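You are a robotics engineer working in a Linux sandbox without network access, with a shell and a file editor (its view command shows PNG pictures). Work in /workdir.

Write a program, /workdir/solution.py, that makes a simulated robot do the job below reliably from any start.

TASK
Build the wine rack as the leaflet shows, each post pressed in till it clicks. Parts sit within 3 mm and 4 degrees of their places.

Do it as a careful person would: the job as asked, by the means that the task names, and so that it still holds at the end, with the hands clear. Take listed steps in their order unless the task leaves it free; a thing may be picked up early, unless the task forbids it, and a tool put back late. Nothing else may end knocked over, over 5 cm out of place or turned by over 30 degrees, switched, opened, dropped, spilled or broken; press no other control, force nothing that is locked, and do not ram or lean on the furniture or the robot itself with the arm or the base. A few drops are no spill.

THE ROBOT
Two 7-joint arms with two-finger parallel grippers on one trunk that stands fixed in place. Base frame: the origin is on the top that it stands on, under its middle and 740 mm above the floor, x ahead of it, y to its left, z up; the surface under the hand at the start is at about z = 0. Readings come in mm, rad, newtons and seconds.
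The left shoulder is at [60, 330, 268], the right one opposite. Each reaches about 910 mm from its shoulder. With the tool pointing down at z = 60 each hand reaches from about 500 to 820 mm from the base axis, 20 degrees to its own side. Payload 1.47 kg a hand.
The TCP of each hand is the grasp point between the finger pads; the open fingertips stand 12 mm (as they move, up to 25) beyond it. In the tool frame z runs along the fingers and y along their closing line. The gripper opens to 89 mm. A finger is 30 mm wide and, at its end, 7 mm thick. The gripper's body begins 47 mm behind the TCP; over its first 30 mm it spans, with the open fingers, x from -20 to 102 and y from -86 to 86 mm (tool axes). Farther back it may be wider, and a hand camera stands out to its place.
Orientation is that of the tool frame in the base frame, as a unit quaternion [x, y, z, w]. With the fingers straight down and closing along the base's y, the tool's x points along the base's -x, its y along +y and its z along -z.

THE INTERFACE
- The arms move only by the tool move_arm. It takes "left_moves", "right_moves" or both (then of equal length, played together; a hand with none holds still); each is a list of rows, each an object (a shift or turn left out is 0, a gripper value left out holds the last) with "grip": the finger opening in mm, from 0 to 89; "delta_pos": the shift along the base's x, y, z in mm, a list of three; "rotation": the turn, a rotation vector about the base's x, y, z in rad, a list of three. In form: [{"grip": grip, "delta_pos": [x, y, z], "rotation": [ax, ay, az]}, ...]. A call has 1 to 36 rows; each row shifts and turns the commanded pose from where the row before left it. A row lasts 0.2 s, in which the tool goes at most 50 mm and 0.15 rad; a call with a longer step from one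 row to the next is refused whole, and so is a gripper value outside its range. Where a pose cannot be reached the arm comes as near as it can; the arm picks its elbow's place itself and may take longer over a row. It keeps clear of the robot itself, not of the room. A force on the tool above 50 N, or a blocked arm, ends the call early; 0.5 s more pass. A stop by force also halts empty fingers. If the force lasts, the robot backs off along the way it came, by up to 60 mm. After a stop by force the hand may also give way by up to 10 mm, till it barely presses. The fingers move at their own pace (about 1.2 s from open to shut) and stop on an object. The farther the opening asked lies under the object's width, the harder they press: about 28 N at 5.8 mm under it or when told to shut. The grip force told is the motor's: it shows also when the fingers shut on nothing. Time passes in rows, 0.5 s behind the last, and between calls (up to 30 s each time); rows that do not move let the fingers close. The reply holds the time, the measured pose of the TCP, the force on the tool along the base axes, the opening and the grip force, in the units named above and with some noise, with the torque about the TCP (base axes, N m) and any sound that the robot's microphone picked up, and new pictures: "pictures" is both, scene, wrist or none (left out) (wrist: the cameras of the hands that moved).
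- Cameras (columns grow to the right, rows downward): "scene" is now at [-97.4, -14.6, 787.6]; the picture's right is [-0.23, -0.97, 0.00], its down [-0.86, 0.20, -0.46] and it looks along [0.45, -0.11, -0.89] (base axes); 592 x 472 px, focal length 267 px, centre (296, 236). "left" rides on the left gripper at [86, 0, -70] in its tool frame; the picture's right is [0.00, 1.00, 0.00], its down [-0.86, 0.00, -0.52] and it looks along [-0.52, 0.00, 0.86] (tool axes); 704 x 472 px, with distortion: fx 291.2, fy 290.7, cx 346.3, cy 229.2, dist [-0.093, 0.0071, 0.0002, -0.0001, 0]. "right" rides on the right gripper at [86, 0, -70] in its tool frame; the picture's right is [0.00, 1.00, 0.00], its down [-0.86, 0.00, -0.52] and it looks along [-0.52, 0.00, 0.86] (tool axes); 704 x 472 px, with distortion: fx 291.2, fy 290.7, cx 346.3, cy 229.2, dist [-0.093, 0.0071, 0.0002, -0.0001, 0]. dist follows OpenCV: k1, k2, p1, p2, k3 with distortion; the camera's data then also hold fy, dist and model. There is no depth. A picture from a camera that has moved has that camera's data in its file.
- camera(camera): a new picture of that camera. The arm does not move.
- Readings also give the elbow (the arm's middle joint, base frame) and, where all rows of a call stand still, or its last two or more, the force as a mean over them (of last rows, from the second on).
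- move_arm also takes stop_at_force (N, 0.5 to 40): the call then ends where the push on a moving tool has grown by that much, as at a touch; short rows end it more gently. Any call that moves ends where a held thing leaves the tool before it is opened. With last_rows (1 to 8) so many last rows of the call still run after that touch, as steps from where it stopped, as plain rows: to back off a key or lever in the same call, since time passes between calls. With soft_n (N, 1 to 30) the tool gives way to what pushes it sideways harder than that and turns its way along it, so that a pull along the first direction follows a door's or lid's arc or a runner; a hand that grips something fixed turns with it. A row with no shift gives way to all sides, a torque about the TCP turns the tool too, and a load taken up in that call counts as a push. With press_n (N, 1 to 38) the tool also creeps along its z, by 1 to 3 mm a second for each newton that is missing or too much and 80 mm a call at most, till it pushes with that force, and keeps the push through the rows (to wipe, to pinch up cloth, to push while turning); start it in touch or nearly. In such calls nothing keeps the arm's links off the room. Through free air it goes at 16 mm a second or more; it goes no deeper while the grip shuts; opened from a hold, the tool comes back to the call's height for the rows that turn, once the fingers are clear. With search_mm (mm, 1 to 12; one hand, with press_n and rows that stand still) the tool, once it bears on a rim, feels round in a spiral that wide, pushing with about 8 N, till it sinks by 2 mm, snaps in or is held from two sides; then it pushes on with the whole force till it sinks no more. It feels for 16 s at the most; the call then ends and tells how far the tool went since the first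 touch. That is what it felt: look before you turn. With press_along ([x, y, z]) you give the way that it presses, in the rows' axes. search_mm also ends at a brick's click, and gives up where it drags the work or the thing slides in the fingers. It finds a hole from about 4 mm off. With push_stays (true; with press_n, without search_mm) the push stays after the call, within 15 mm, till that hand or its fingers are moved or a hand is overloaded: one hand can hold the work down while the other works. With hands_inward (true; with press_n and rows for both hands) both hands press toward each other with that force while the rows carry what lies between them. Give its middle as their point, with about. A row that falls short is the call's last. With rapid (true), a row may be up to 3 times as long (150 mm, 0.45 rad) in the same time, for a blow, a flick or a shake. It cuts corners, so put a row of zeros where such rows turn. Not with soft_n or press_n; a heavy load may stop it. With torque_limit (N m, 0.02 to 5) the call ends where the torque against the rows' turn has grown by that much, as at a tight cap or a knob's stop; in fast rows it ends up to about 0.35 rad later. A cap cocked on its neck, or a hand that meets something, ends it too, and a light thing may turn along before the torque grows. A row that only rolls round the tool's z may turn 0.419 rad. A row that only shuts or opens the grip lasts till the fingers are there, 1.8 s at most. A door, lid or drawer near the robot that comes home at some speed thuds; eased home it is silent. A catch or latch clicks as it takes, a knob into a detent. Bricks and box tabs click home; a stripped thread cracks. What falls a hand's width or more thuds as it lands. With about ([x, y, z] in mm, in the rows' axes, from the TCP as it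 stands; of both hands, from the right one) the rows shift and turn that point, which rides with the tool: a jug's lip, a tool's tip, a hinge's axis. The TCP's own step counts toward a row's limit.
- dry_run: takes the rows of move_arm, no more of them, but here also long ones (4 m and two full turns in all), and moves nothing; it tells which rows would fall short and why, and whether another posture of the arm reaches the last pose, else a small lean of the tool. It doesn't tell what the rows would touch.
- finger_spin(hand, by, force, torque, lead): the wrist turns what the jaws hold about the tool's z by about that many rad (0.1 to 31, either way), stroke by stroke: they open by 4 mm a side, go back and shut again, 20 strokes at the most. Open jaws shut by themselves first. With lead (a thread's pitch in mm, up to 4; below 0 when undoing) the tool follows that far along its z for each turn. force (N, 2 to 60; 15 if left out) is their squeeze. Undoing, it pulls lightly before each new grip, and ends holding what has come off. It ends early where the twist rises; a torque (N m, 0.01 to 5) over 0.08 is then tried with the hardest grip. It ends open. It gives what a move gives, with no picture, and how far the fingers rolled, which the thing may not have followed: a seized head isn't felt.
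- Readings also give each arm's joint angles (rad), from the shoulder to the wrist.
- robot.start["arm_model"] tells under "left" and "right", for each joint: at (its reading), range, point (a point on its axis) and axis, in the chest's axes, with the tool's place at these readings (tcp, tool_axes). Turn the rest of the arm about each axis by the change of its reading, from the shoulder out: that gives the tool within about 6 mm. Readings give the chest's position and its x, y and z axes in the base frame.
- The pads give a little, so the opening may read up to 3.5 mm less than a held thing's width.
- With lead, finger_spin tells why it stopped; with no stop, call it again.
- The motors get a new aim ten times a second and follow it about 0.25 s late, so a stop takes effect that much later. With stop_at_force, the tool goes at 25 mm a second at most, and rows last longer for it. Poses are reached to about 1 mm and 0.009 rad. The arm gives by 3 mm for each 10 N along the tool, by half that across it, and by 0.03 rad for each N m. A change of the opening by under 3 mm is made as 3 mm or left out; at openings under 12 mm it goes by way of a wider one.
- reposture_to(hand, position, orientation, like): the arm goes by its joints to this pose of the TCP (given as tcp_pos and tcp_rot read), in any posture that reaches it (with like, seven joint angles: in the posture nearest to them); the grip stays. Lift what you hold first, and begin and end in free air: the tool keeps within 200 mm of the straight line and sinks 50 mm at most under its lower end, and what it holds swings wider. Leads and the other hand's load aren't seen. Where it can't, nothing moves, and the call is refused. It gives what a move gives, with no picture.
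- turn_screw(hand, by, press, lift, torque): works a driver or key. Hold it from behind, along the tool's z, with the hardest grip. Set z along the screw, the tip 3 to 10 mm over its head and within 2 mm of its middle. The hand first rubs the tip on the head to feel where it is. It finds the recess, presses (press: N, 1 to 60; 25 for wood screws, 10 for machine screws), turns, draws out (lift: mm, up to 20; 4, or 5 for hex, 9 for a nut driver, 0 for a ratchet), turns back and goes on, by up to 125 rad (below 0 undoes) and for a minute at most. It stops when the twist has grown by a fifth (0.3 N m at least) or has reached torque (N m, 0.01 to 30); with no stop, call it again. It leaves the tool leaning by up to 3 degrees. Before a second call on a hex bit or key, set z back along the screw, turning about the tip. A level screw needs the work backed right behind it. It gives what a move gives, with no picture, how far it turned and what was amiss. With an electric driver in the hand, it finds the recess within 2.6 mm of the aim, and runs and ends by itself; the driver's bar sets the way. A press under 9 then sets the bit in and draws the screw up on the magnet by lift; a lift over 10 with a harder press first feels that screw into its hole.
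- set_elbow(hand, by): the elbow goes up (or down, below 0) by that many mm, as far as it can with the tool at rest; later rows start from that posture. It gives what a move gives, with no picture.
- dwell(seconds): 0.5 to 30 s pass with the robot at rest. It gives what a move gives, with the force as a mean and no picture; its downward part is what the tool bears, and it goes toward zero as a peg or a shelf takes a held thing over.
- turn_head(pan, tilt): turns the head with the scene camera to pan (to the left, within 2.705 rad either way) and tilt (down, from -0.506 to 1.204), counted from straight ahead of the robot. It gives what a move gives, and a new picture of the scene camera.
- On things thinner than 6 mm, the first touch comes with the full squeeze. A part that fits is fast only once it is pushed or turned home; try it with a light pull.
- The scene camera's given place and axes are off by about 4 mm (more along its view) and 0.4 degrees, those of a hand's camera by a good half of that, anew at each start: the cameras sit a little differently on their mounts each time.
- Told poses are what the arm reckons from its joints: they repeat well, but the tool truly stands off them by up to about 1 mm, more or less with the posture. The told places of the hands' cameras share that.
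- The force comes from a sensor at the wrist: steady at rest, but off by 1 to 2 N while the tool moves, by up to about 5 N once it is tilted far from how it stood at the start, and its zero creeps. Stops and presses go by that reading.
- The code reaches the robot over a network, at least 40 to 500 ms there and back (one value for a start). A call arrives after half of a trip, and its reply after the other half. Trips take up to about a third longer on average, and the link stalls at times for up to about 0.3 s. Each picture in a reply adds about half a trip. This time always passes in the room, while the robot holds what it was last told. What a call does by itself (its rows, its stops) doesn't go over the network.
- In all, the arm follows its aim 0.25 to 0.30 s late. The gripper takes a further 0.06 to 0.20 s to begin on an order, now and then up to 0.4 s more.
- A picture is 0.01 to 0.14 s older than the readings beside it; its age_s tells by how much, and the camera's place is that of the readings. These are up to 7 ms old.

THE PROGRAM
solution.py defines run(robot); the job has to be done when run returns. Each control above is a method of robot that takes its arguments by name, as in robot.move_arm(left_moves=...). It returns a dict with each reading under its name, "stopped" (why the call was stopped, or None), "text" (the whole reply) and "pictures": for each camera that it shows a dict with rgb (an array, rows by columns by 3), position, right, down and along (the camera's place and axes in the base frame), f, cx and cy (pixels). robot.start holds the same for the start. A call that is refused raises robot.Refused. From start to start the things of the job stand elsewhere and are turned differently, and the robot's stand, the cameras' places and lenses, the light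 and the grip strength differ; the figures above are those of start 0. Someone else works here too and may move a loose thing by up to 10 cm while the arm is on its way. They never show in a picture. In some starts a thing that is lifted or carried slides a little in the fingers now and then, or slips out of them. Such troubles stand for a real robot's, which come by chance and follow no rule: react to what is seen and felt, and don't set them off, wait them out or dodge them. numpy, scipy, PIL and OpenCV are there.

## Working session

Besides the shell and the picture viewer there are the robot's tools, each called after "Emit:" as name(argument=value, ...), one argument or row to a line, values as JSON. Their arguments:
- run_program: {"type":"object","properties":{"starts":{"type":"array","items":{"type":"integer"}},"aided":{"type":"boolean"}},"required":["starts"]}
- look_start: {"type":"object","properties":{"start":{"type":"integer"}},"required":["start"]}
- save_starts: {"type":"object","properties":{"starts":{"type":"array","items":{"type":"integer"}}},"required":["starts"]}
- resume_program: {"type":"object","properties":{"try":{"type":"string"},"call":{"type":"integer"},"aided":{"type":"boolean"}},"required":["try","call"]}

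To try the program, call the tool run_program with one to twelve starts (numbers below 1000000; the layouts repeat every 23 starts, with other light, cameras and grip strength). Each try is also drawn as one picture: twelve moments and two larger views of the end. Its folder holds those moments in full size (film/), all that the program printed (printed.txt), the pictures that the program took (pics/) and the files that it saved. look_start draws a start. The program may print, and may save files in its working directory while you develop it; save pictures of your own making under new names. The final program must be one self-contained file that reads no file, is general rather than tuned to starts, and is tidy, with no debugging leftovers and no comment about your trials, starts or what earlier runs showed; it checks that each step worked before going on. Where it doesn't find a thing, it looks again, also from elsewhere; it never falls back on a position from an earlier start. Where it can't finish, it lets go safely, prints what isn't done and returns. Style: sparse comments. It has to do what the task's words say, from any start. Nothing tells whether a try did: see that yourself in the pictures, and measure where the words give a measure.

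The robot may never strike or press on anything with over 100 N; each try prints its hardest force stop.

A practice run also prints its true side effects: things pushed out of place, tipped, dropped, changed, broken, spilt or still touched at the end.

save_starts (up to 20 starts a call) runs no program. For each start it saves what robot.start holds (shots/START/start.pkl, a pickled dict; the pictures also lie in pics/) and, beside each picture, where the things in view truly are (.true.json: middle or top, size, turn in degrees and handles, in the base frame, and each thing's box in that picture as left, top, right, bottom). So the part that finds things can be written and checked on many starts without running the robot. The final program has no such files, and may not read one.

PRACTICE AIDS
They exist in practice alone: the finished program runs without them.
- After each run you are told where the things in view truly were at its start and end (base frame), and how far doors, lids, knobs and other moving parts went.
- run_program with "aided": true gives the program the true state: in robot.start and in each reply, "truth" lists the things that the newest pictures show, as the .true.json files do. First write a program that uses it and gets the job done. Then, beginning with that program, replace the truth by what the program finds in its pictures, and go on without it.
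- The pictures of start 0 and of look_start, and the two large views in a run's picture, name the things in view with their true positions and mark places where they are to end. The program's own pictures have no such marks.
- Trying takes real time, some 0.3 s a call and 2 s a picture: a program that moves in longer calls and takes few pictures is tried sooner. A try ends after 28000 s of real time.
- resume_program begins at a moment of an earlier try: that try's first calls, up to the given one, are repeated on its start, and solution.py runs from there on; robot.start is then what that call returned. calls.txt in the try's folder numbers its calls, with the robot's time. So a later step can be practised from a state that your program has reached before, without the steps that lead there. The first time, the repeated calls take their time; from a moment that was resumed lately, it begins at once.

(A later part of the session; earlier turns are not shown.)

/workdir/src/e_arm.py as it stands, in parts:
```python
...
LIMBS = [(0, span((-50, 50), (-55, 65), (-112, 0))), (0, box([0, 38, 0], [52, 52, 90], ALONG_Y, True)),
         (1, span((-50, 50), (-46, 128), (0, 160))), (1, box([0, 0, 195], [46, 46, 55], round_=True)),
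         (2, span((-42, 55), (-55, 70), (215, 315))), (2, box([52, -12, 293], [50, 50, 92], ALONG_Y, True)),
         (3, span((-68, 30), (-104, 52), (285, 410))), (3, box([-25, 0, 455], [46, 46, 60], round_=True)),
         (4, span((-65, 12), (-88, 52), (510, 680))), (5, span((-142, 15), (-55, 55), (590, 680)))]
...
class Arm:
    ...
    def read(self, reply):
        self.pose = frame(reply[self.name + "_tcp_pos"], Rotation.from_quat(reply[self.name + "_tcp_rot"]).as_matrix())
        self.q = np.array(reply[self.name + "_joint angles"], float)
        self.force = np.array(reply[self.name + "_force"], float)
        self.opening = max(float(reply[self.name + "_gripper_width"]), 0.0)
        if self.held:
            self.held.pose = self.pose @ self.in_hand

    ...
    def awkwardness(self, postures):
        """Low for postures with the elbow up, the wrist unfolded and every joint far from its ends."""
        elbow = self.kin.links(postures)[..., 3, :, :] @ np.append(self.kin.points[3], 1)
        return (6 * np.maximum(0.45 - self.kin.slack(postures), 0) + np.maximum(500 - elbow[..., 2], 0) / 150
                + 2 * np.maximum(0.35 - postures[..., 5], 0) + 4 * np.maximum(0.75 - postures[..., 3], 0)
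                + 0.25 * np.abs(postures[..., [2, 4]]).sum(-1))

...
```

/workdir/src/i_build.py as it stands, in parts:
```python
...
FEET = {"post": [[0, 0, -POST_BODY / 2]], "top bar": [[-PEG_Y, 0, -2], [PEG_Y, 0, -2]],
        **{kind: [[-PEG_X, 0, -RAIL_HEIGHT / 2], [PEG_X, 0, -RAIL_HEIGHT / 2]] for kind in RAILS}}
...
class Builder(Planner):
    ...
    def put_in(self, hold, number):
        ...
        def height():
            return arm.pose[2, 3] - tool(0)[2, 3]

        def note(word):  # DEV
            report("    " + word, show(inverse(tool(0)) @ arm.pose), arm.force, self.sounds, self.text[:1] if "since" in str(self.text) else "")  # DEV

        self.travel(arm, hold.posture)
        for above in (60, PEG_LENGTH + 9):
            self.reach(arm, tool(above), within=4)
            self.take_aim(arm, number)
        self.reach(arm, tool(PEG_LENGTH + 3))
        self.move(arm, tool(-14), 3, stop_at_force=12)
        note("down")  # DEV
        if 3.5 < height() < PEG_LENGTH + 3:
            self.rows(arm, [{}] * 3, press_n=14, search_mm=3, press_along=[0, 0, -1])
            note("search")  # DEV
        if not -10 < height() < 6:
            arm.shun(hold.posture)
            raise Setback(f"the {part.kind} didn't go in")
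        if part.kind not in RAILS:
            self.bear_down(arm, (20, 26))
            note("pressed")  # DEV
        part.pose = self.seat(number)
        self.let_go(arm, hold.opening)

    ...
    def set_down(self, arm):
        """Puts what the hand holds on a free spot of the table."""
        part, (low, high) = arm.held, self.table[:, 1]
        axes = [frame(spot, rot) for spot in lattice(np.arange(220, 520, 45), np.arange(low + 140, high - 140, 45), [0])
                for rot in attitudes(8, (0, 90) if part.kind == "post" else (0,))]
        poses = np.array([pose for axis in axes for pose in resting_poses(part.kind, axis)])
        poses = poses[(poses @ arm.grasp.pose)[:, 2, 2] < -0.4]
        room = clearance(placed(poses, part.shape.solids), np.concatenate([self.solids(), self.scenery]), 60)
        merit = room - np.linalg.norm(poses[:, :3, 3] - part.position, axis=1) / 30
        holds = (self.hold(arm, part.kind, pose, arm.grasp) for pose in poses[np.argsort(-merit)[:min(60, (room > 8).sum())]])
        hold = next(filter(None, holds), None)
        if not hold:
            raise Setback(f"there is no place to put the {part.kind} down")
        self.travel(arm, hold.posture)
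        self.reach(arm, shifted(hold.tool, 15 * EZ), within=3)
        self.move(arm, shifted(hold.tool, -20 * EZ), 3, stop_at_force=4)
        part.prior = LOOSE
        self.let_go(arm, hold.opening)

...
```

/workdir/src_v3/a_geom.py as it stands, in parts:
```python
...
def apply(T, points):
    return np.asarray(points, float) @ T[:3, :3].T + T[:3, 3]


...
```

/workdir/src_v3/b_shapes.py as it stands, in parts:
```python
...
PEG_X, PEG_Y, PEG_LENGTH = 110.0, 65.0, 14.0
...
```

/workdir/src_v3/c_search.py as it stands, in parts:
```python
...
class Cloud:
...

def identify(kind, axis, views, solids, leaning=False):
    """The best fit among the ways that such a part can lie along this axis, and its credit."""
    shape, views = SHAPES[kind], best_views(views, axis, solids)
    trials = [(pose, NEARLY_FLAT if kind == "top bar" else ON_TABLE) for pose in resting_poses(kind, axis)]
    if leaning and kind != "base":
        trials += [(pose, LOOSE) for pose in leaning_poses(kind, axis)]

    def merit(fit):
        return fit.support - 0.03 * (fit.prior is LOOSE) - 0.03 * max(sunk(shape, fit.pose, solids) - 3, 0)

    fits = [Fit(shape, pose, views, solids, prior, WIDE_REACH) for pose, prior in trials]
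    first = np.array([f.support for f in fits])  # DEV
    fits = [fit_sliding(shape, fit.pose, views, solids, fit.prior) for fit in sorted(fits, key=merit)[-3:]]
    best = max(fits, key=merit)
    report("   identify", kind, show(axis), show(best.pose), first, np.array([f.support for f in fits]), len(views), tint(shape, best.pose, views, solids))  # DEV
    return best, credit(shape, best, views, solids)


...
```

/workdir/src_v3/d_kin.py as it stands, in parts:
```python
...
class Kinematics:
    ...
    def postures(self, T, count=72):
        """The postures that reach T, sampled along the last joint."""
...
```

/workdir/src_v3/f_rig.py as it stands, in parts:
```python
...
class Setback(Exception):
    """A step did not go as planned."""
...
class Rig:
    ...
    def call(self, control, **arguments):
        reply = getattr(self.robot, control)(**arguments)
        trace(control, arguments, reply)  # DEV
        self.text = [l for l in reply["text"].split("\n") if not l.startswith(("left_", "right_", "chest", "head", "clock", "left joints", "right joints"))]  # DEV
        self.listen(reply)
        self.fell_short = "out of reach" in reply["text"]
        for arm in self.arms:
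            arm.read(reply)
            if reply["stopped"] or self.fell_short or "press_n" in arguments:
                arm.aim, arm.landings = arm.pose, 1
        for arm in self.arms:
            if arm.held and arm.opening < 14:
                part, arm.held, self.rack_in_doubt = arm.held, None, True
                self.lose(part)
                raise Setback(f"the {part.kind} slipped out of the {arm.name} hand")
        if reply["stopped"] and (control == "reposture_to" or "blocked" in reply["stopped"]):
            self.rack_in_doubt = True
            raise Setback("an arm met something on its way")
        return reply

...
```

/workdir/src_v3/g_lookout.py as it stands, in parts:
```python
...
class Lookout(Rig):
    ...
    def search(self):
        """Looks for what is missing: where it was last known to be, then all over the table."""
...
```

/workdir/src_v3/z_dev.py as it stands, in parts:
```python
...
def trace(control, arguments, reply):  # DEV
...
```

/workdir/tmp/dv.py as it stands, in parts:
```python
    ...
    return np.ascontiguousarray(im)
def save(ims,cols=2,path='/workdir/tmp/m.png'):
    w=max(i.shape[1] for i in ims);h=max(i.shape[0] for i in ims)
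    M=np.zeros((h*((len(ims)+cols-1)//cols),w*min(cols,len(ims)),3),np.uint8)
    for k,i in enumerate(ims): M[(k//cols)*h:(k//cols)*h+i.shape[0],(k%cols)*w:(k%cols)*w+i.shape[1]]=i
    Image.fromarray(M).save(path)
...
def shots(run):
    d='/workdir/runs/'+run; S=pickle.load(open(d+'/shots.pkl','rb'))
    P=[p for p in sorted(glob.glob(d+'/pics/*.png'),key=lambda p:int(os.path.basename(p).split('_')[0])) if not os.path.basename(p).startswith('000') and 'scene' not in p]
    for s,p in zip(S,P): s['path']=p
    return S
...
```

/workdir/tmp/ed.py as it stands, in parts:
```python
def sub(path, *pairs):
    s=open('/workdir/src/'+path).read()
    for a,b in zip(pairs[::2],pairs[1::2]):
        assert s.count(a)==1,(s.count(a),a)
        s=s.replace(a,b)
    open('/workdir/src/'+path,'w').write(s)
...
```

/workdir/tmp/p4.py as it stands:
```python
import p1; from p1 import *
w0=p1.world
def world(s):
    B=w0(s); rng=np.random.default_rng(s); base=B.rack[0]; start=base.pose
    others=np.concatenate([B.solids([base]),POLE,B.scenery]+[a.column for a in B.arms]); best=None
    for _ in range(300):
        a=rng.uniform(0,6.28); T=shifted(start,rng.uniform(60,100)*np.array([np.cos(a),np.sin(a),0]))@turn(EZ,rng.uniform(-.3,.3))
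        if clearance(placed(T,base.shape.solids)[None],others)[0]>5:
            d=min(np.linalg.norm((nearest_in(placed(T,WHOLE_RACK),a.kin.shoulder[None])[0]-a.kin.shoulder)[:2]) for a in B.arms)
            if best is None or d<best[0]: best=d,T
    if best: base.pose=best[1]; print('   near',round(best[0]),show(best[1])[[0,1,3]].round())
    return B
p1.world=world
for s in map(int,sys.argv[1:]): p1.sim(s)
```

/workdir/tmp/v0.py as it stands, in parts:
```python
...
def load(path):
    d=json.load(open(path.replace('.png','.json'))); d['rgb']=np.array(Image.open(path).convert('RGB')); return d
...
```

```bash
cd /workdir && cat > tmp/s2.py <<'EOF'
import sys,glob,re,numpy as np
np.set_printoptions(precision=2,suppress=True,linewidth=160)
def arr(s): return np.array([float(x) for x in re.search(r'\[([^\]]*)\]',s)[1].split()])
rows=[]; n={}
for r in sys.argv[1:]:
    for d in sorted(glob.glob(f'runs/{r}_*')):
        step=None; L=open(d+'/trace.txt').read().split('\n')
        for i,l in enumerate(L):
            if l.startswith('STEP'): step=l.split(' call')[0][5:]
            if l.startswith('  pick'): g=arr(l.split('grasp')[1])
            if l.startswith('    down'):
                dn=arr(l); k='rail' if 'rail' in step else step.split()[-1]; n[k]=n.get(k,0)+1
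                ss=[arr(x) for x in L[i+1:i+8] if x.startswith('    search')]
                if ss and k!='post': rows.append((k,d[5:],step,g[[0,4]].round(),dn,ss))
print(n)
for r in sorted(rows,key=lambda r:(r[0],r[4][2])): print(*r[1:5],*r[5])
EOF
python tmp/s2.py 019 020 021
```

```text
{'rail': 143, 'post': 188, 'bar': 45}
020_start48 15 top bar [25.  0.] [  0.06   0.16 -15.23  -0.07  -0.12  -0.05] [ 2.53 -0.94 -9.97  1.26 -2.36  0.88]
020_start47 15 top bar [ 0. -0.] [  0.56   0.61 -15.18   0.08  -0.36   0.  ] [  0.43  -2.41 -15.18  -0.74   0.31  -0.7 ]
020_start47 15 top bar [ 0. -0.] [ -0.25   0.24 -15.11  -0.04  -0.14  -0.1 ] [ 4.6   1.43 -8.33  0.18 -2.19  0.31]
020_start47 15 top bar [ 0. -0.] [  0.8    0.88 -14.8   -0.03  -0.1   -0.54] [ 2.13  1.45 -7.89 -0.71  1.64  0.2 ]
020_start51 16 top bar [25.  0.] [ -0.47   0.21 -14.36  -0.13  -0.53   0.03] [-5.66 -0.47  0.22  0.1   2.28  0.05]
020_start64 15 top bar [ 0. -0.] [  0.71   0.06 -13.51   0.18   0.45  -0.  ] [-0.2  -1.76 -6.5   0.03  2.48  0.39]
021_start72 16 top bar [-25.   0.] [  1.29   0.18 -13.47  -0.01  -0.11   0.02] [ 0.12  7.85 -0.87  0.41  0.07  0.76]
021_start72 15 top bar [  0. -15.] [ -3.08  -0.25 -13.34   0.04  -0.48   0.18] [ 3.38  1.15 -0.36 -0.98 -0.47 -0.12]
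021_start89 16 top bar [ 0. -0.] [  0.87  -0.03 -13.01  -0.11   0.14  -0.11] [ 1.73  5.29 -0.11  0.8   0.01  1.22]
020_start64 15 top bar [ 0. -0.] [ -0.32  -0.12 -12.98  -0.03   0.49  -0.09] [ 0.05 -0.53 -6.09  0.53  1.55  0.18]
020_start53 15 top bar [ 0. -0.] [ -0.1    0.48 -12.92  -0.04  -0.01  -0.18] [-0.66 -0.38 -6.12  0.19  2.39  0.06]
021_start79 16 top bar [-25. -30.] [ -6.91   0.37 -10.75  -0.    -0.51   0.36] [-2.03 -0.17 -3.53 -0.08 -2.45  0.37]
020_start48 15 top bar [25.  0.] [  0.84   0.45 -10.43   0.03  -0.57  -0.2 ] [-0.86  1.    0.57  0.23  3.3   0.  ]
021_start80 16 top bar [  0. -30.] [ -6.34  -0.16 -10.35   0.36  -0.07  -0.05] [-1.69  1.65  2.53  0.5   0.4   0.33]
020_start58 16 top bar [-25.  15.] [ 1.64 -0.37 -9.09  0.13  0.24  0.38] [ 3.72  0.84  0.88 -0.02  1.94  0.45]
020_start59 16 top bar [25.  0.] [ 0.37 -0.79 -4.79 -0.22 -0.05  0.09] [ 1.94  0.04  0.32  0.7  -2.7   0.15]
021_start84 14 bottle rail [ 0. -0.] [ -0.33  -0.32 -15.51  -0.    -0.17   0.05] [-2.99 -0.83 -8.31 -0.16  0.97  0.14]
020_start51 14 bottle rail [  0. -15.] [ -4.29  -0.61 -14.97  -0.05  -0.14   0.24] [-1.97 -1.09 -8.03 -0.23  0.63 -0.11]
020_start60 2 bottle rail [ 0. -0.] [ -0.15  -0.09 -14.92   0.13  -0.21   0.23] [ 3.83 -1.82 -0.13  0.06 -0.88 -0.23]
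020_start51 2 bottle rail [25. -0.] [  0.2   -0.26 -14.82   0.15   0.23   0.19] [-0.72 -2.27 -1.21 -0.42 -0.98 -0.08]
020_start51 14 bottle rail [  0. -15.] [ -4.52  -0.63 -14.6   -0.12  -0.39   0.15] [ 2.15 -1.7  -2.06  0.03 -1.46 -0.54]
021_start83 8 bottle rail [25. -0.] [ -1.38  -0.16 -14.54   0.14   0.11   0.14] [-1.03  0.03 -0.68  0.26 -0.89 -0.46]
021_start83 8 bottle rail [25. -0.] [ -0.34  -0.94 -14.39  -0.02   0.27   0.16] [-2.02 -1.71 -6.7  -0.1   0.58 -0.18]
021_start83 8 bottle rail [25. -0.] [  0.36  -0.68 -14.34   0.02   0.39   0.06] [-1.51 -2.25 -6.44 -0.07  1.01 -0.62]
021_start83 8 bottle rail [25. -0.] [ -0.89  -0.31 -14.3    0.24   0.23  -0.13] [-2.36 -0.09 -6.72 -0.07  0.85 -0.66]
020_start48 14 bottle rail [  0. -15.] [ -3.81  -0.63 -13.83  -0.16  -0.21   0.35] [-1.64 -2.83  0.51  0.08 -0.5  -0.41]
020_start51 7 neck rail [ 0. -0.] [ -0.29  -0.07 -13.47   0.25   0.15  -0.12] [-1.39 -1.15  1.53 -0.33  0.11 -0.28]
021_start77 13 neck rail [ 0. -0.] [ -0.29   0.27 -13.47   0.11   0.1    0.22] [-0.8  -0.08 -0.47 -0.01 -0.34 -0.15]
020_start60 1 neck rail [ 0. -0.] [ -0.05   0.51 -13.36   0.03   0.24  -0.  ] [ 6.66 -4.2   1.43 -0.78 -0.   -0.07]
020_start48 7 neck rail [ 0. -0.] [ -1.03  -1.07 -13.31  -0.05   0.04  -0.09] [-2.6   2.49 -0.8   1.84  0.68  0.66]
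021_start72 1 neck rail [25. -0.] [  1.57   0.41 -13.29  -0.26   0.14   0.  ] [ 5.27 -1.91  1.19 -1.76 -2.16  0.05]
020_start60 7 neck rail [  0. -15.] [ -3.01   0.87 -13.25  -0.07   0.05  -0.24] [ 0.6   1.08 -0.45 -0.34 -0.09  0.55]
020_start60 8 bottle rail [-55. -15.] [ -3.31   0.04 -13.1   -0.03   0.01   0.1 ] [-0.11  1.05 -0.5   0.14 -0.4   0.06]
021_start72 14 bottle rail [ 0. -0.] [ -0.31   0.39 -13.08  -0.18   0.15  -0.06] [-2.43 -0.59 -0.47 -0.99  0.28 -0.29]
021_start86 14 bottle rail [25. -0.] [ -0.1    0.54 -12.98  -0.07  -0.04   0.01] [-1.06  1.02  0.02 -0.23  0.07  0.24]
021_start84 8 bottle rail [-25.   0.] [  0.09  -0.52 -12.85  -0.12  -0.09   0.15] [-1.25 -0.16  0.24  0.28 -0.1  -0.01]
021_start84 2 bottle rail [ 0. -0.] [ -0.4   -0.01 -12.81   0.15   0.05   0.16] [-1.64  0.56  0.19  0.06  0.05  0.16]
019_start0 2 bottle rail [90. 15.] [  3.24   0.54 -12.66   0.09   0.03  -0.09] [0.48 0.83 0.06 0.08 0.71 0.2 ]
021_start89 8 bottle rail [ 0. -0.] [ -0.    -0.05 -12.63   0.09   0.24  -0.14] [-2.49  0.83  0.77  0.09  0.2  -0.76]
021_start86 7 neck rail [-25.  -0.] [  0.34  -0.78 -12.56  -0.07  -0.12  -0.24] [-2.69 -2.33 -0.06 -0.8   0.93 -0.29]
021_start77 7 neck rail [-25. -15.] [ -2.59  -0.3  -12.46   0.15   0.12  -0.09] [-0.46 -0.27  0.85  0.13  0.12  0.02]
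021_start75 14 bottle rail [ 0. -0.] [ -0.28   0.23 -12.44   0.23  -0.17   0.01] [-2.02 -1.83  0.56 -1.49  0.52 -0.34]
020_start64 7 neck rail [25. -0.] [ -0.29   0.45 -12.35  -0.03   0.22   0.02] [ 2.06  2.97 -0.34  0.2  -0.92  0.02]
021_start80 8 bottle rail [ 0. -0.] [  0.37  -0.71 -12.3    0.29   0.     0.02] [-0.57 -1.45  0.1   0.94  0.57 -0.55]
021_start86 2 bottle rail [ 0. -0.] [ -0.09  -0.01 -12.28   0.16   0.08   0.17] [-0.5  -2.07  0.62 -0.   -0.46 -0.26]
019_start0 1 neck rail [ 0. -0.] [  0.86   0.44 -12.22  -0.18  -0.19   0.03] [-3.19 -7.99  0.58  2.03  0.01  0.18]
020_start64 1 neck rail [25. -0.] [  0.43   0.19 -12.19   0.13   0.13   0.01] [ 2.98 -4.01  4.31  1.16 -0.78  0.02]
019_start16 2 bottle rail [ 0. 15.] [  3.43   0.54 -12.18  -0.    -0.02  -0.01] [-5.43  3.41  7.19  0.73  2.98 -0.11]
020_start53 1 neck rail [ 0. -0.] [  0.03  -0.24 -12.07   0.07  -0.09  -0.12] [-5.94 -3.68  2.64  0.07 -0.09 -0.12]
019_start9 1 neck rail [25. -0.] [ -0.72   0.13 -12.04   0.04  -0.16   0.14] [-0.81  4.02  5.87  0.25 -0.12  0.24]
021_start77 8 bottle rail [25. -0.] [ -0.2    0.92 -11.95   0.02   0.04   0.01] [-3.97  0.16  0.02  0.7   1.11 -0.74]
021_start77 1 neck rail [  0. -15.] [ -3.8    0.23 -11.19  -0.1    0.01  -0.09] [-5.35 -5.51  4.65  0.47  0.01 -0.01]
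021_start75 1 neck rail [ 0. -0.] [-1.17 -0.19 -8.25  0.29  0.15 -0.16] [-1.08 -1.98 -0.55 -0.16 -0.43  0.06]
021_start84 14 bottle rail [ 0. -0.] [-1.43 -0.97 -8.15 -0.15 -0.31  0.07] [ 0.24 -2.03 -0.82  0.11 -0.49 -0.41]
020_start64 14 bottle rail [-25. -30.] [-4.31  0.53 -7.15 -0.13 -0.25 -0.02] [ 2.44  0.75 -1.7  -0.64 -0.25 -0.75]
020_start48 2 bottle rail [  0. -15.] [-2.11  0.55 -6.44 -0.1   0.22 -0.35] [-0.13  1.37 -0.66  0.01 -0.31 -0.1 ]
```

```bash
cd /workdir && grep -h REFUSED runs/019*/trace.txt runs/02*/trace.txt | sed 's/it found no way there; nothing moved/NOWAY/' | cut -c1-200; grep -c "rep dq" runs/022*/trace.txt; python - <<'EOF'
import pickle,numpy as np
np.set_printoptions(precision=2,suppress=True,linewidth=160)
D=pickle.load(open('/workdir/runs/022_start0/limbs.pkl','rb'))
print(np.array([q for q,_,_ in D if q[5]<0.1]))
EOF
```

```text
   REFUSED [ 521.56 -343.39  391.27 -144.23   32.34  152.02] [ 1.11 -0.23 -1.34  1.77  0.5   1.48  2.09] [ 1.2   0.58 -1.43  2.06  0.52  1.32  2.64] NOWAY
   REFUSED [133.74 -73.59 300.8  -44.32   0.11 180.  ] [-0.39  0.61  2.09  2.04 -0.53  1.45  1.08] [-0.21  0.03  1.04  2.25 -0.26  1.35  1.58] NOWAY
   REFUSED [ 483.83 -220.23  252.65  117.2    54.89  167.57] [ 0.95  0.47  0.18  1.64  1.8  -0.29  1.28] [ 1.05  0.14 -0.17  2.08  0.83  0.67  1.17] NOWAY
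   REFUSED [ 483.83 -220.23  252.65  117.2    54.89  167.57] [ 0.95  0.47  0.18  1.64  1.8  -0.29  1.28] [ 1.05  0.14 -0.17  2.08  0.83  0.67  1.17] NOWAY
   REFUSED [ 477.26 -173.39  186.8   151.83   44.28 -177.08] [ 0.93  0.59  0.24  1.52  2.1  -0.57  1.34] [ 1.05  0.14 -0.17  2.08  0.83  0.67  1.17] NOWAY
   REFUSED [ 540.14 -183.43  337.76  105.06   60.84  155.  ] [ 0.92  0.34  0.07  1.68  1.68 -0.16  1.28] [ 1.05  0.14 -0.17  2.08  0.83  0.67  1.17] NOWAY
   REFUSED [ 494.09 -219.73  264.07  100.84   54.3   157.58] [ 1.    0.42  0.06  1.72  1.63 -0.14  1.3 ] [ 1.05  0.14 -0.17  2.08  0.83  0.67  1.17] NOWAY
   REFUSED [ 495.32 -217.08  275.08  104.52   55.74  159.2 ] [ 0.93  0.41  0.16  1.69  1.69 -0.2   1.25] [ 1.05  0.14 -0.17  2.08  0.83  0.67  1.17] NOWAY
   REFUSED [ 296.2   376.48  151.08   14.53   -8.64 -178.9 ] [-1.53 -0.71  0.93  2.64 -2.39 -0.96  2.26] [-0.41 -0.66  0.5   2.56 -1.16  0.14  2.32] NOWAY
   REFUSED [177.01 150.8  467.39 -97.11  30.24 179.92] [-0.33  0.77  2.23  1.81 -0.83  1.34 -2.7 ] [-1.05 -0.02  1.45  1.79 -0.71  0.96 -1.96] NOWAY
   REFUSED [ 303.28    7.85  278.72 -125.16    6.35  177.46] [ 0.24 -0.24  0.67  2.08  0.05  1.33 -1.31] [-0.12  0.43  1.58  2.28 -0.55  0.95 -2.56] NOWAY
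   REFUSED [472.9  325.15 234.86  14.54 -43.45 153.25] [ 1.14 -0.79 -0.88  2.57  1.95 -0.44 -1.98] [ 1.01 -0.68 -0.46  2.51  0.96  0.42 -1.32] NOWAY
   REFUSED [453.3  404.53 188.54  37.37 -35.67 145.93] [ 0.87 -0.72 -0.9   2.7   1.78 -0.3  -1.6 ] [ 1.01 -0.68 -0.46  2.51  0.96  0.42 -1.32] NOWAY
   REFUSED [504.63 353.86 248.74  14.81 -49.96 156.04] [ 0.93 -0.62 -0.78  2.59  1.76 -0.23 -1.79] [ 1.01 -0.68 -0.46  2.51  0.96  0.42 -1.32] NOWAY
   REFUSED [526.39 324.52 292.52  -7.68 -55.48 175.05] [ 1.13 -0.63 -0.8   2.48  1.72 -0.4  -1.94] [ 1.01 -0.68 -0.46  2.51  0.96  0.42 -1.32] NOWAY
   REFUSED [437.95 346.02 177.77  14.74 -34.63 164.83] [ 1.11 -0.62 -0.86  2.64  1.96 -0.5  -1.82] [ 1.01 -0.68 -0.46  2.51  0.96  0.42 -1.32] NOWAY
   REFUSED [496.28 324.92 243.46   2.32 -46.75 169.06] [ 1.17 -0.62 -0.83  2.53  1.83 -0.46 -1.89] [ 1.01 -0.68 -0.46  2.51  0.96  0.42 -1.32] NOWAY
   REFUSED [ 397.12  362.31  336.78   40.8   -37.87 -154.22] [-1.4  -0.17  1.73  1.94  2.52 -1.35 -1.75] [-0.48 -0.36  1.01  2.22  1.27 -0.04 -1.26] NOWAY
   REFUSED [ 519.23  365.64  213.45  -16.93  -34.17 -150.1 ] [-1.25  0.03  1.61  2.35  1.89 -0.61 -1.91] [-0.48 -0.36  1.01  2.22  1.27 -0.04 -1.26] NOWAY
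   REFUSED [ 533.78  341.83  201.95   -7.24  -38.94 -161.73] [-1.08  0.1   1.45  2.34  1.83 -0.57 -1.72] [-0.48 -0.36  1.01  2.22  1.27 -0.04 -1.26] NOWAY
   REFUSED [ 520.81  365.94  265.21    2.19  -42.48 -155.74] [-1.19 -0.01  1.56  2.21  2.03 -0.76 -1.78] [-0.48 -0.36  1.01  2.22  1.27 -0.04 -1.26] NOWAY
   REFUSED [ 361.98  409.85  152.69   21.18  -13.27 -167.27] [-1.57  0.42  1.84  2.45  2.23 -1.   -1.87] [-0.48 -0.36  1.01  2.22  1.27 -0.04 -1.26] NOWAY
   REFUSED [463.42 380.76 152.27  15.98 -22.53 178.99] [-1.43  0.41  1.65  2.29  2.21 -0.7  -2.03] [-0.48 -0.36  1.01  2.22  1.27 -0.04 -1.26] NOWAY
   REFUSED [ 358.96  252.72  139.67   12.74   19.47 -151.7 ] [-0.64  0.08  1.07  2.27 -0.26  1.41  0.7 ] [-2.06  0.66  2.44  1.93 -0.41  1.73  0.79] NOWAY
   REFUSED [ 389.48  181.12  265.12    8.12   16.04 -155.13] [-0.66  0.04  1.22  1.9  -0.2   1.71  0.67] [-1.96  0.59  2.42  1.69 -0.4   1.89  0.79] NOWAY
   REFUSED [739.92 -78.84 778.36 -69.94  22.21 -24.46] [ 0.69  0.89 -0.96  0.5  -1.95  0.8  -1.65] [-0.03  0.45 -0.56  0.47 -0.73  1.5  -1.97] NOWAY
   REFUSED [739.92 -78.84 778.36 -69.94  22.21 -24.46] [ 0.69  0.89 -0.96  0.5  -1.95  0.8  -1.65] [-0.03  0.45 -0.56  0.47 -0.73  1.5  -1.97] NOWAY
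   REFUSED [739.92 -78.84 778.36 -69.94  22.21 -24.46] [ 0.69  0.89 -0.96  0.5  -1.95  0.8  -1.65] [ 0.24  0.57 -0.65  0.46 -1.22  1.22 -1.77] NOWAY
   REFUSED [690.27  -9.8  792.22 -64.61  22.69 -19.99] [ 0.78  0.92 -0.94  0.43 -1.91  0.88 -1.72] [ 0.24  0.57 -0.65  0.46 -1.22  1.22 -1.77] NOWAY
   REFUSED [ 757.5  -168.41  778.98  -68.44   34.44  -21.71] [ 0.64  0.8  -0.84  0.6  -1.9   0.83 -1.6 ] [ 0.24  0.57 -0.65  0.46 -1.22  1.22 -1.77] NOWAY
   REFUSED [ 294.81 -139.02  746.49  -14.02  -40.77   80.26] [ 0.47  0.9   1.55  0.71  1.92  2.53 -0.97] [ 0.09  0.61  1.31  0.45  0.2   2.48 -0.75] NOWAY
   REFUSED [ 239.6   -23.67  665.    141.5   -77.52 -135.48] [ 0.24  0.87  1.49  0.55  0.8   2.33 -0.81] [ 0.09  0.61  1.31  0.45  0.2   2.48 -0.75] NOWAY
   REFUSED [ 239.9   -48.95  613.19  126.79  -56.22 -119.1 ] [ 0.08  0.77  1.34  0.76  0.82  2.47 -0.71] [ 0.09  0.61  1.31  0.45  0.2   2.48 -0.75] NOWAY
   REFUSED [ 746.32 -341.66  759.22  142.4     4.11   47.74] [-0.69  0.74  1.07  0.85  1.66  0.94  2.78] [-1.35  0.4   1.71  1.4   0.99  0.35  0.93] NOWAY
   REFUSED [ 746.32 -341.66  759.22  142.4     4.11   47.74] [-0.69  0.74  1.07  0.85  1.66  0.94  2.78] [-1.35  0.4   1.71  1.4   0.99  0.35  0.93] NOWAY
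   REFUSED [ 400.01 -739.95  468.23  -92.95  -14.8   -53.54] [-0.07  0.54 -1.37  2.24  2.58  2.25 -0.72] [-1.43  0.12  0.25  1.54  1.46  2.22 -1.82] NOWAY
   REFUSED [ 400.01 -739.95  468.23  -92.95  -14.8   -53.54] [-0.07  0.54 -1.37  2.24  2.58  2.25 -0.72] [-1.43  0.12  0.25  1.54  1.46  2.22 -1.82] NOWAY
   REFUSED [ 433.89 -597.48  541.58  -68.15  -46.74  -45.35] [-0.84  0.26 -0.35  1.84  1.9   2.35 -1.22] [-1.43  0.12  0.25  1.54  1.46  2.22 -1.82] NOWAY
   REFUSED [ 439.81 -700.16  410.92  -76.94  -36.12  -58.96] [-0.81  0.45 -0.53  1.9   1.91  2.21 -1.29] [-1.43  0.12  0.25  1.54  1.46  2.22 -1.82] NOWAY
   REFUSED [ 451.13 -586.05  567.43  -94.29  -57.75  -22.68] [-0.81  0.25 -0.32  1.79  1.95  2.31 -1.51] [-1.43  0.12  0.25  1.54  1.46  2.22 -1.82] NOWAY
   REFUSED [ 485.3  -613.2   500.67  -77.63  -48.97  -46.24] [-0.76  0.31 -0.37  1.85  1.91  2.19 -1.39] [-1.43  0.12  0.25  1.54  1.46  2.22 -1.82] NOWAY
   REFUSED [ 834.04 -406.91  622.81  -60.82   43.48  -90.48] [ 0.18  0.8  -1.15  0.81  2.18  1.11  1.06] [ 0.07  0.25 -0.32  1.37  1.81  0.46 -0.12] NOWAY
   REFUSED [ 834.04 -406.91  622.81  -60.82   43.48  -90.48] [ 0.18  0.8  -1.15  0.81  2.18  1.11  1.06] [ 0.07  0.25 -0.32  1.37  1.81  0.46 -0.12] NOWAY
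   REFUSED [ 459.75 -577.64  684.56  -73.8    -3.63  -31.36] [-1.12 -0.22  0.27  2.21  2.67  1.79 -0.6 ] [-0.29 -0.51 -0.11  2.24  0.97  2.   -0.61] NOWAY
   REFUSED [ 459.75 -577.64  684.56  -73.8    -3.63  -31.36] [-1.12 -0.22  0.27  2.21  2.67  1.79 -0.6 ] [-0.29 -0.51 -0.11  2.24  0.97  2.   -0.61] NOWAY
   REFUSED [ 440.51 -516.67  682.87  -83.61  -13.74  -12.64] [-0.47 -0.15 -0.19  2.27  2.73  2.09 -1.03] [-0.43 -0.11  0.57  1.8   1.32  2.38 -0.3 ] NOWAY
   REFUSED [ 440.51 -516.67  682.87  -83.61  -13.74  -12.64] [-0.47 -0.15 -0.19  2.27  2.73  2.09 -1.03] [-0.43 -0.11  0.57  1.8   1.32  2.38 -0.3 ] NOWAY
   REFUSED [ 440.51 -516.67  682.87  -83.61  -13.74  -12.64] [-0.47 -0.15 -0.19  2.27  2.73  2.09 -1.03] [-0.35 -0.15  0.27  2.01  1.88  2.25 -0.55] NOWAY
183
[[-0.34 -0.79 -0.26  2.27 -1.03 -0.02  2.12]
 [-1.74  0.35  2.43  2.02  1.19 -0.56 -2.46]
 [ 0.21 -0.38  0.47  2.02  1.73 -0.33 -0.96]
 [-1.66 -0.45  0.82  2.24 -0.17 -0.59  0.27]
 [-2.    0.09  2.38  1.95  0.24 -0.27 -0.89]
 [-2.16 -0.57  1.67  1.36 -0.82 -0.15  0.09]
 [-1.09 -0.5   0.78  1.94  2.03 -0.62 -1.99]
 [-1.82 -0.13  1.89  1.63  1.03 -0.47  0.92]
 [ 0.01 -0.31  0.45  1.93  1.46 -0.18 -1.31]
 [-1.74 -0.2   0.96  1.84 -1.16 -0.51 -2.81]
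 [-1.67  0.25  1.63  1.75 -0.68  0.02 -0.85]
 [-2.    0.86  2.2   1.9  -0.08  0.07  1.45]]
```

```bash
cd /workdir && cat > tmp/s3.py <<'EOF'
import sys,glob,re,pickle,numpy as np
sys.path.insert(0,'/workdir/tmp')
from dv import *
def arr(s): return np.array([float(x) for x in re.search(r'\[([^\]]*)\]',s)[1].replace(',',' ').split()])
for r in sys.argv[1:]:
    for d in sorted(glob.glob(f'runs/{r}_*')):
        try: S=pickle.load(open(d+'/shots.pkl','rb'))
        except Exception: S=None
        step=None; L=open(d+'/trace.txt').read().split('\n'); last=[]
        for i,l in enumerate(L):
            if l.startswith('STEP'): step=l.split(' call')[0][5:]
            if l.startswith('   #'): last.append(l)
            if 'slipped out' in l:
                n=int(last[-1].split()[0][1:]); base=None
                if S: base=[p for k,p,h in min(S,key=lambda s:abs(s['n']-n))['parts'] if k=='base'][0]
                pos=[arr(x.split('->')[1]) for x in last[-2:]]
                idn=next((x for x in L[i:] if 'identify' in x),'')
                print(d[5:],step,last[-1].split()[3:5],[apply(inverse(base),p).round() for p in pos] if base is not None else pos, idn.split(']')[1][:60] if idn else None)
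EOF
python tmp/s3.py 016 017 019 020 021; grep -h SETBACK runs/020*/trace.txt runs/021*/trace.txt | sort | uniq -c | sort -rn
```

```text
016_start1 7 neck rail ['rep', 'dq'] [array([ 183., -131.,  124.]), array([ 184., -131.,  123.])]  [354.3  271.2   18.03 172.1   -0.     0.  
019_start4 1 neck rail ['rep', 'dq'] [array([237., -92., 124.]), array([-11., -72., 145.])]  [431.   228.02  30.45 114.64  -8.7   85.27
019_start4 6 post ['rep', 'dq'] [array([-341.,   64.,  163.]), array([-231.,   20.,  249.])]  [460.15 232.94  17.99 121.47  -0.   180.  
020_start48 15 top bar ['4', 'rows'] [array([-119., -399.,   35.]), array([-112., -405.,  119.])]  [ 355.98  100.87  214.15   28.75   37.04 -138.76
020_start48 15 top bar ['rep', 'dq'] [array([ 228., -706.,  372.]), array([-172., -219.,  343.])]  [422.43 135.88  -3.03  -5.66  29.45  -3.1 
020_start58 8 bottle rail ['4', 'rows'] [array([ -80., -334.,   33.]), array([ -80., -334.,  124.])]  [444.86 170.6   25.18   1.84   3.37   0.18
020_start60 1 neck rail ['4', 'rows'] [array([-12., 204.,  41.]), array([-13., 203., 119.])]  [139.26  78.43  17.98  81.8    0.     0.  
021_start84 8 bottle rail ['4', 'rows'] [array([-314.,   72.,   33.]), array([-315.,   72.,  117.])]  [280.73 165.29  37.87  95.98  -0.03   0.72
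021_start86 2 bottle rail ['4', 'rows'] [array([ -30., -284.,   37.]), array([ -30., -283.,  125.])]  [ 418.31  -66.34   41.05   10.24   -1.41 -125.8 
      8 SETBACK no bottle rail can be reached
      7 SETBACK the top bar didn't go in
      5 SETBACK the bottle rail didn't go in
      3 SETBACK the rack is not where it was
      3 SETBACK the left arm found no free way
      3 SETBACK a top bar is not where it was
      2 SETBACK the bottle rail slipped out of the left hand
      2 SETBACK a neck rail is not where it was
      2 SETBACK a bottle rail is not where it was
      1 SETBACK the top bar slipped out of the right hand
      1 SETBACK the top bar slipped out of the left hand
      1 SETBACK the right arm fell short
      1 SETBACK the post didn't go in
      1 SETBACK the neck rail slipped out of the right hand
      1 SETBACK the bottle rail slipped out of the right hand
```

```bash
cd /workdir && diff -r src_v3 src | head -120
```

```text
diff -r src_v3/e_arm.py src/e_arm.py
10,14c10,14
< LIMBS = [(0, span((-50, 50), (-92, 92), (-112, 0))), (0, box([0, 0, 0], [55, 55, 92], ALONG_Y, True)),
<          (1, span((-48, 48), (-88, 88), (0, 140))), (1, box([0, 0, 190], [46, 46, 55], round_=True)),
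<          (2, span((-44, 55), (-85, 85), (215, 315))), (2, box([52, 0, 293], [50, 50, 100], ALONG_Y, True)),
<          (3, span((-68, 30), (-90, 90), (285, 400))), (3, box([-25, 0, 455], [46, 46, 60], round_=True)),
<          (4, span((-63, 8), (-72, 72), (515, 675))), (5, span((-142, 10), (-55, 55), (593, 680)))]
---
> LIMBS = [(0, span((-50, 50), (-55, 65), (-112, 0))), (0, box([0, 38, 0], [52, 52, 90], ALONG_Y, True)),
>          (1, span((-50, 50), (-46, 128), (0, 160))), (1, box([0, 0, 195], [46, 46, 55], round_=True)),
>          (2, span((-42, 55), (-55, 70), (215, 315))), (2, box([52, -12, 293], [50, 50, 92], ALONG_Y, True)),
>          (3, span((-68, 30), (-104, 52), (285, 410))), (3, box([-25, 0, 455], [46, 46, 60], round_=True)),
>          (4, span((-65, 12), (-88, 52), (510, 680))), (5, span((-142, 15), (-55, 55), (590, 680)))]
16c16
< REST = np.array([-0.8, -0.12, 0, 1.7, 0, 1.6])
---
> REST_TURNS = np.linspace(0.5, 1.7, 4)
31c31,32
<         self.limbs = [(joint, placed(at_shoulder, solid[None])) for joint, solid in LIMBS]
---
>         mirrored = at_shoulder @ np.diag([1, -self.side, 1, 1])  # the limbs are given for the right arm
>         self.limbs = [(joint, placed(mirrored, solid[None])) for joint, solid in LIMBS]
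33a35
>         self.sweep = placed(at_shoulder, box([0, 0, 55], [145, 145, 110], round_=True)[None])
38c40
<         self.shunned = np.zeros((0, 7))
---
>         self.shunned, self.rest_turn = np.zeros((0, 7)), REST_TURNS[0]
67c69,70
<         return np.append(REST, self.q[6].clip(-2.5, 2.5))
---
>         """Elbow upright, hand out to the side, and the shoulder's hub turned away from the work."""
>         return np.array([self.rest_turn, -0.12, -0.8 - self.rest_turn, 1.7, 0, 1.6, self.q[6].clip(-2.5, 2.5)])
70c73,83
<         return gap_between(self.pose, self.kin.forward(self.rest()))[0] < 30
---
>         return gap_between(self.pose, self.kin.forward(self.rest()))[0] < 30 and abs(self.q[0] - self.rest_turn) < 0.3
> 
>     def hub_room(self, turns, obstacles):
>         """The gap round the hub, which stands out from the shoulder, at these angles of the first joint."""
>         return clearance(placed(self.kin.links(np.outer(turns, np.eye(7)[0]))[:, 0], self.limbs[1][1]), obstacles, 20)
> 
>     def free_turns(self, obstacles):
>         """The range of the first joint that the hub can sweep from its rest."""
>         turns = np.linspace(self.kin.low[0], self.kin.high[0], 50)
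>         blocked = turns[self.hub_room(turns, obstacles) < 6]
>         return (blocked[blocked < self.rest_turn].max(initial=-np.inf), blocked[blocked > self.rest_turn].min(initial=np.inf))
94c107
<         movers = np.concatenate([limbs[:, 2:], hand], 1)
---
>         movers = np.concatenate([limbs[:, 1:], hand], 1)
100c113
<         return np.concatenate([grown(solids[:2], 8), grown(solids[[2, 4]], [20, 60, 25]), grown(solids[5:10], 25), grown(solids[10:], 8)])
---
>         return np.concatenate([grown(solids[:2], 10), grown(solids[2:10], 27), grown(solids[10:], 8)])
111,112c124,125
<         postures = self.kin.postures(poses[-1])
<         postures = postures[self.kin.slack(postures) > 0.12]
---
>         postures, (low, high) = self.kin.postures(poses[-1]), self.free_turns(obstacles)
>         postures = postures[(self.kin.slack(postures) > 0.12) & (low < postures[:, 0]) & (postures[:, 0] < high)]
128c141
<             room = np.minimum(clearance(limbs[:, 2:], obstacles, 40), self.own_room(limbs, at_hand, 40)).reshape(-1, 2).min(1)
---
>             room = np.minimum(clearance(limbs[:, 1:], obstacles, 40), self.own_room(limbs, at_hand, 40)).reshape(-1, 2).min(1)
diff -r src_v3/h_plan.py src/h_plan.py
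171c171,172
<         obstacles = [np.concatenate([self.obstacles(arm, [part], parked=True), slab_below(FLOOR + 30)]) for arm in arms]
---
>         obstacles = [np.concatenate([self.obstacles(arm, [part], parked=True), grown(self.other(arm).sweep, 25), slab_below(FLOOR + 30)])
>                      for arm in arms]
diff -r src_v3/i_build.py src/i_build.py
10a11
> WHOLE_RACK = span((-126, 126), (-81, 81), (0, 265))[None]
332a334,335
>         for arm in self.arms:
>             arm.rest_turn = REST_TURNS[arm.hub_room(REST_TURNS, placed(self.rack[0].pose, WHOLE_RACK)).argmax()]
```

```bash
cd /workdir/tmp && python - <<'EOF'
from ed import *
sub('i_build.py','''        if 3.5 < height() < PEG_LENGTH + 3:
            self.rows(arm, [{}] * 3, press_n=14, search_mm=3, press_along=[0, 0, -1])
            note("search")  # DEV
''','''        for _ in FEET[part.kind]:  # a search may find one foot's hole only
            if 3.5 < height() < PEG_LENGTH + 3:
                self.rows(arm, [{}] * 3, press_n=14, search_mm=3, press_along=[0, 0, -1])
                note("search")  # DEV
''',
'''        holds = (self.hold(arm, part.kind, pose, arm.grasp) for pose in poses[np.argsort(-merit)[:min(60, (room > 8).sum())]])
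        hold = next(filter(None, holds), None)
        if not hold:
            raise Setback(f"there is no place to put the {part.kind} down")
''','''        holds = ((self.hold(arm, part.kind, poses[k], arm.grasp), merit[k]) for k in np.argsort(-merit)[:min(120, (room > 8).sum())])
        holds = list(itertools.islice((pair for pair in holds if pair[0]), 20))
        if not holds:
            raise Setback(f"there is no place to put the {part.kind} down")
        hold, _ = min(holds, key=lambda pair: pair[0].cost - pair[1] / 12)
''')
sub('e_arm.py','2 * np.maximum(0.35 - postures[..., 5], 0)','4 * np.maximum(0.35 - postures[..., 5], 0)')
EOF
cat h1.py | head -40; sed -n 1,40p st.py
```

```text
from vs import *
from i_build import HELD_LOOSELY
import glob
def check(run,kind):
    out=[]; hand=None
    for s in shots(run):
        H=[(k,p) for k,p,h in s['parts'] if h and k==kind]
        if not H: prev=None; continue
        v=mkview(s,{}); v.lens.error=s['error']; k,p=H[0]
        if prev is None or s['hand']!=hand: hand=s['hand']; prev=inverse(s['pose'])@p; out.append('|')
        scr=np.concatenate([grown(Part(k_,p_).solids,-.5) for k_,p_,h in s['parts'] if not h])
        f=Fit(SHAPES[k],v.tool@prev,[v],scr,stiffness(*HELD_LOOSELY,v.tool[:3,:3]),(5.0,3.0,1.5,.8))
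        d=show(inverse(v.tool)@f.pose@inverse(prev)); out.append('%d:(%.1f %.1f %.1f° %.2f)'%(s['n'],d[0],d[2],d[4],f.support))
    print(run,' '.join(out))
for r in (47,48,51,53,58,59,64): check('020_start%d'%r,sys.argv[1])
import glob,re,sys,collections,numpy as np
np.set_printoptions(precision=2,suppress=True,linewidth=170)
D=collections.defaultdict(list); N=collections.Counter(); H=collections.defaultdict(list)
for f in sorted(sum((glob.glob('/workdir/runs/%s*/trace.txt'%r) for r in sys.argv[1:]),[])):
    first=False
    for l in open(f):
        if l.startswith('STEP'): n=int(l.split()[1]); kind=' '.join(l.split()[2:-2]); key=('rail' if 'rail' in kind else kind, 'base' if n<3 else 'up')
        v=[np.array(a.split(),float) for a in re.findall(r'\[([-0-9. ]+)\]',l)]
        if l.startswith('  pick'): first=True; hand=l.split()[1]; g=v[1]
        if l.startswith('    in hand') and first:
            first=False
            if abs(g[4])<1 and abs(g[5])<1 and abs(v[1][2])<3: H[kind].append(v[1][[0,1,2,4]]); H[f[-17:-10],hand].append(v[1][[0,1,2,4]])
        if l.startswith('    down'): N[key]+=1; d=v[0]
        if l.startswith('    search'): D[key].append(np.r_[d[:3],v[0][:3]])
for k in sorted(N):
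    a=np.array(D[k]); print(k,len(a),'of',N[k]); 
    if len(a): print('   x',a[:,3].round(1)); print('   y',a[:,4].round(1)); print('   z0',a[:,2].round(0)); print('   z',a[:,5].round(0))
for k in H:
    if len(H[k])>3: print(k,len(H[k]),np.median(H[k],0),np.std(H[k],0))
```

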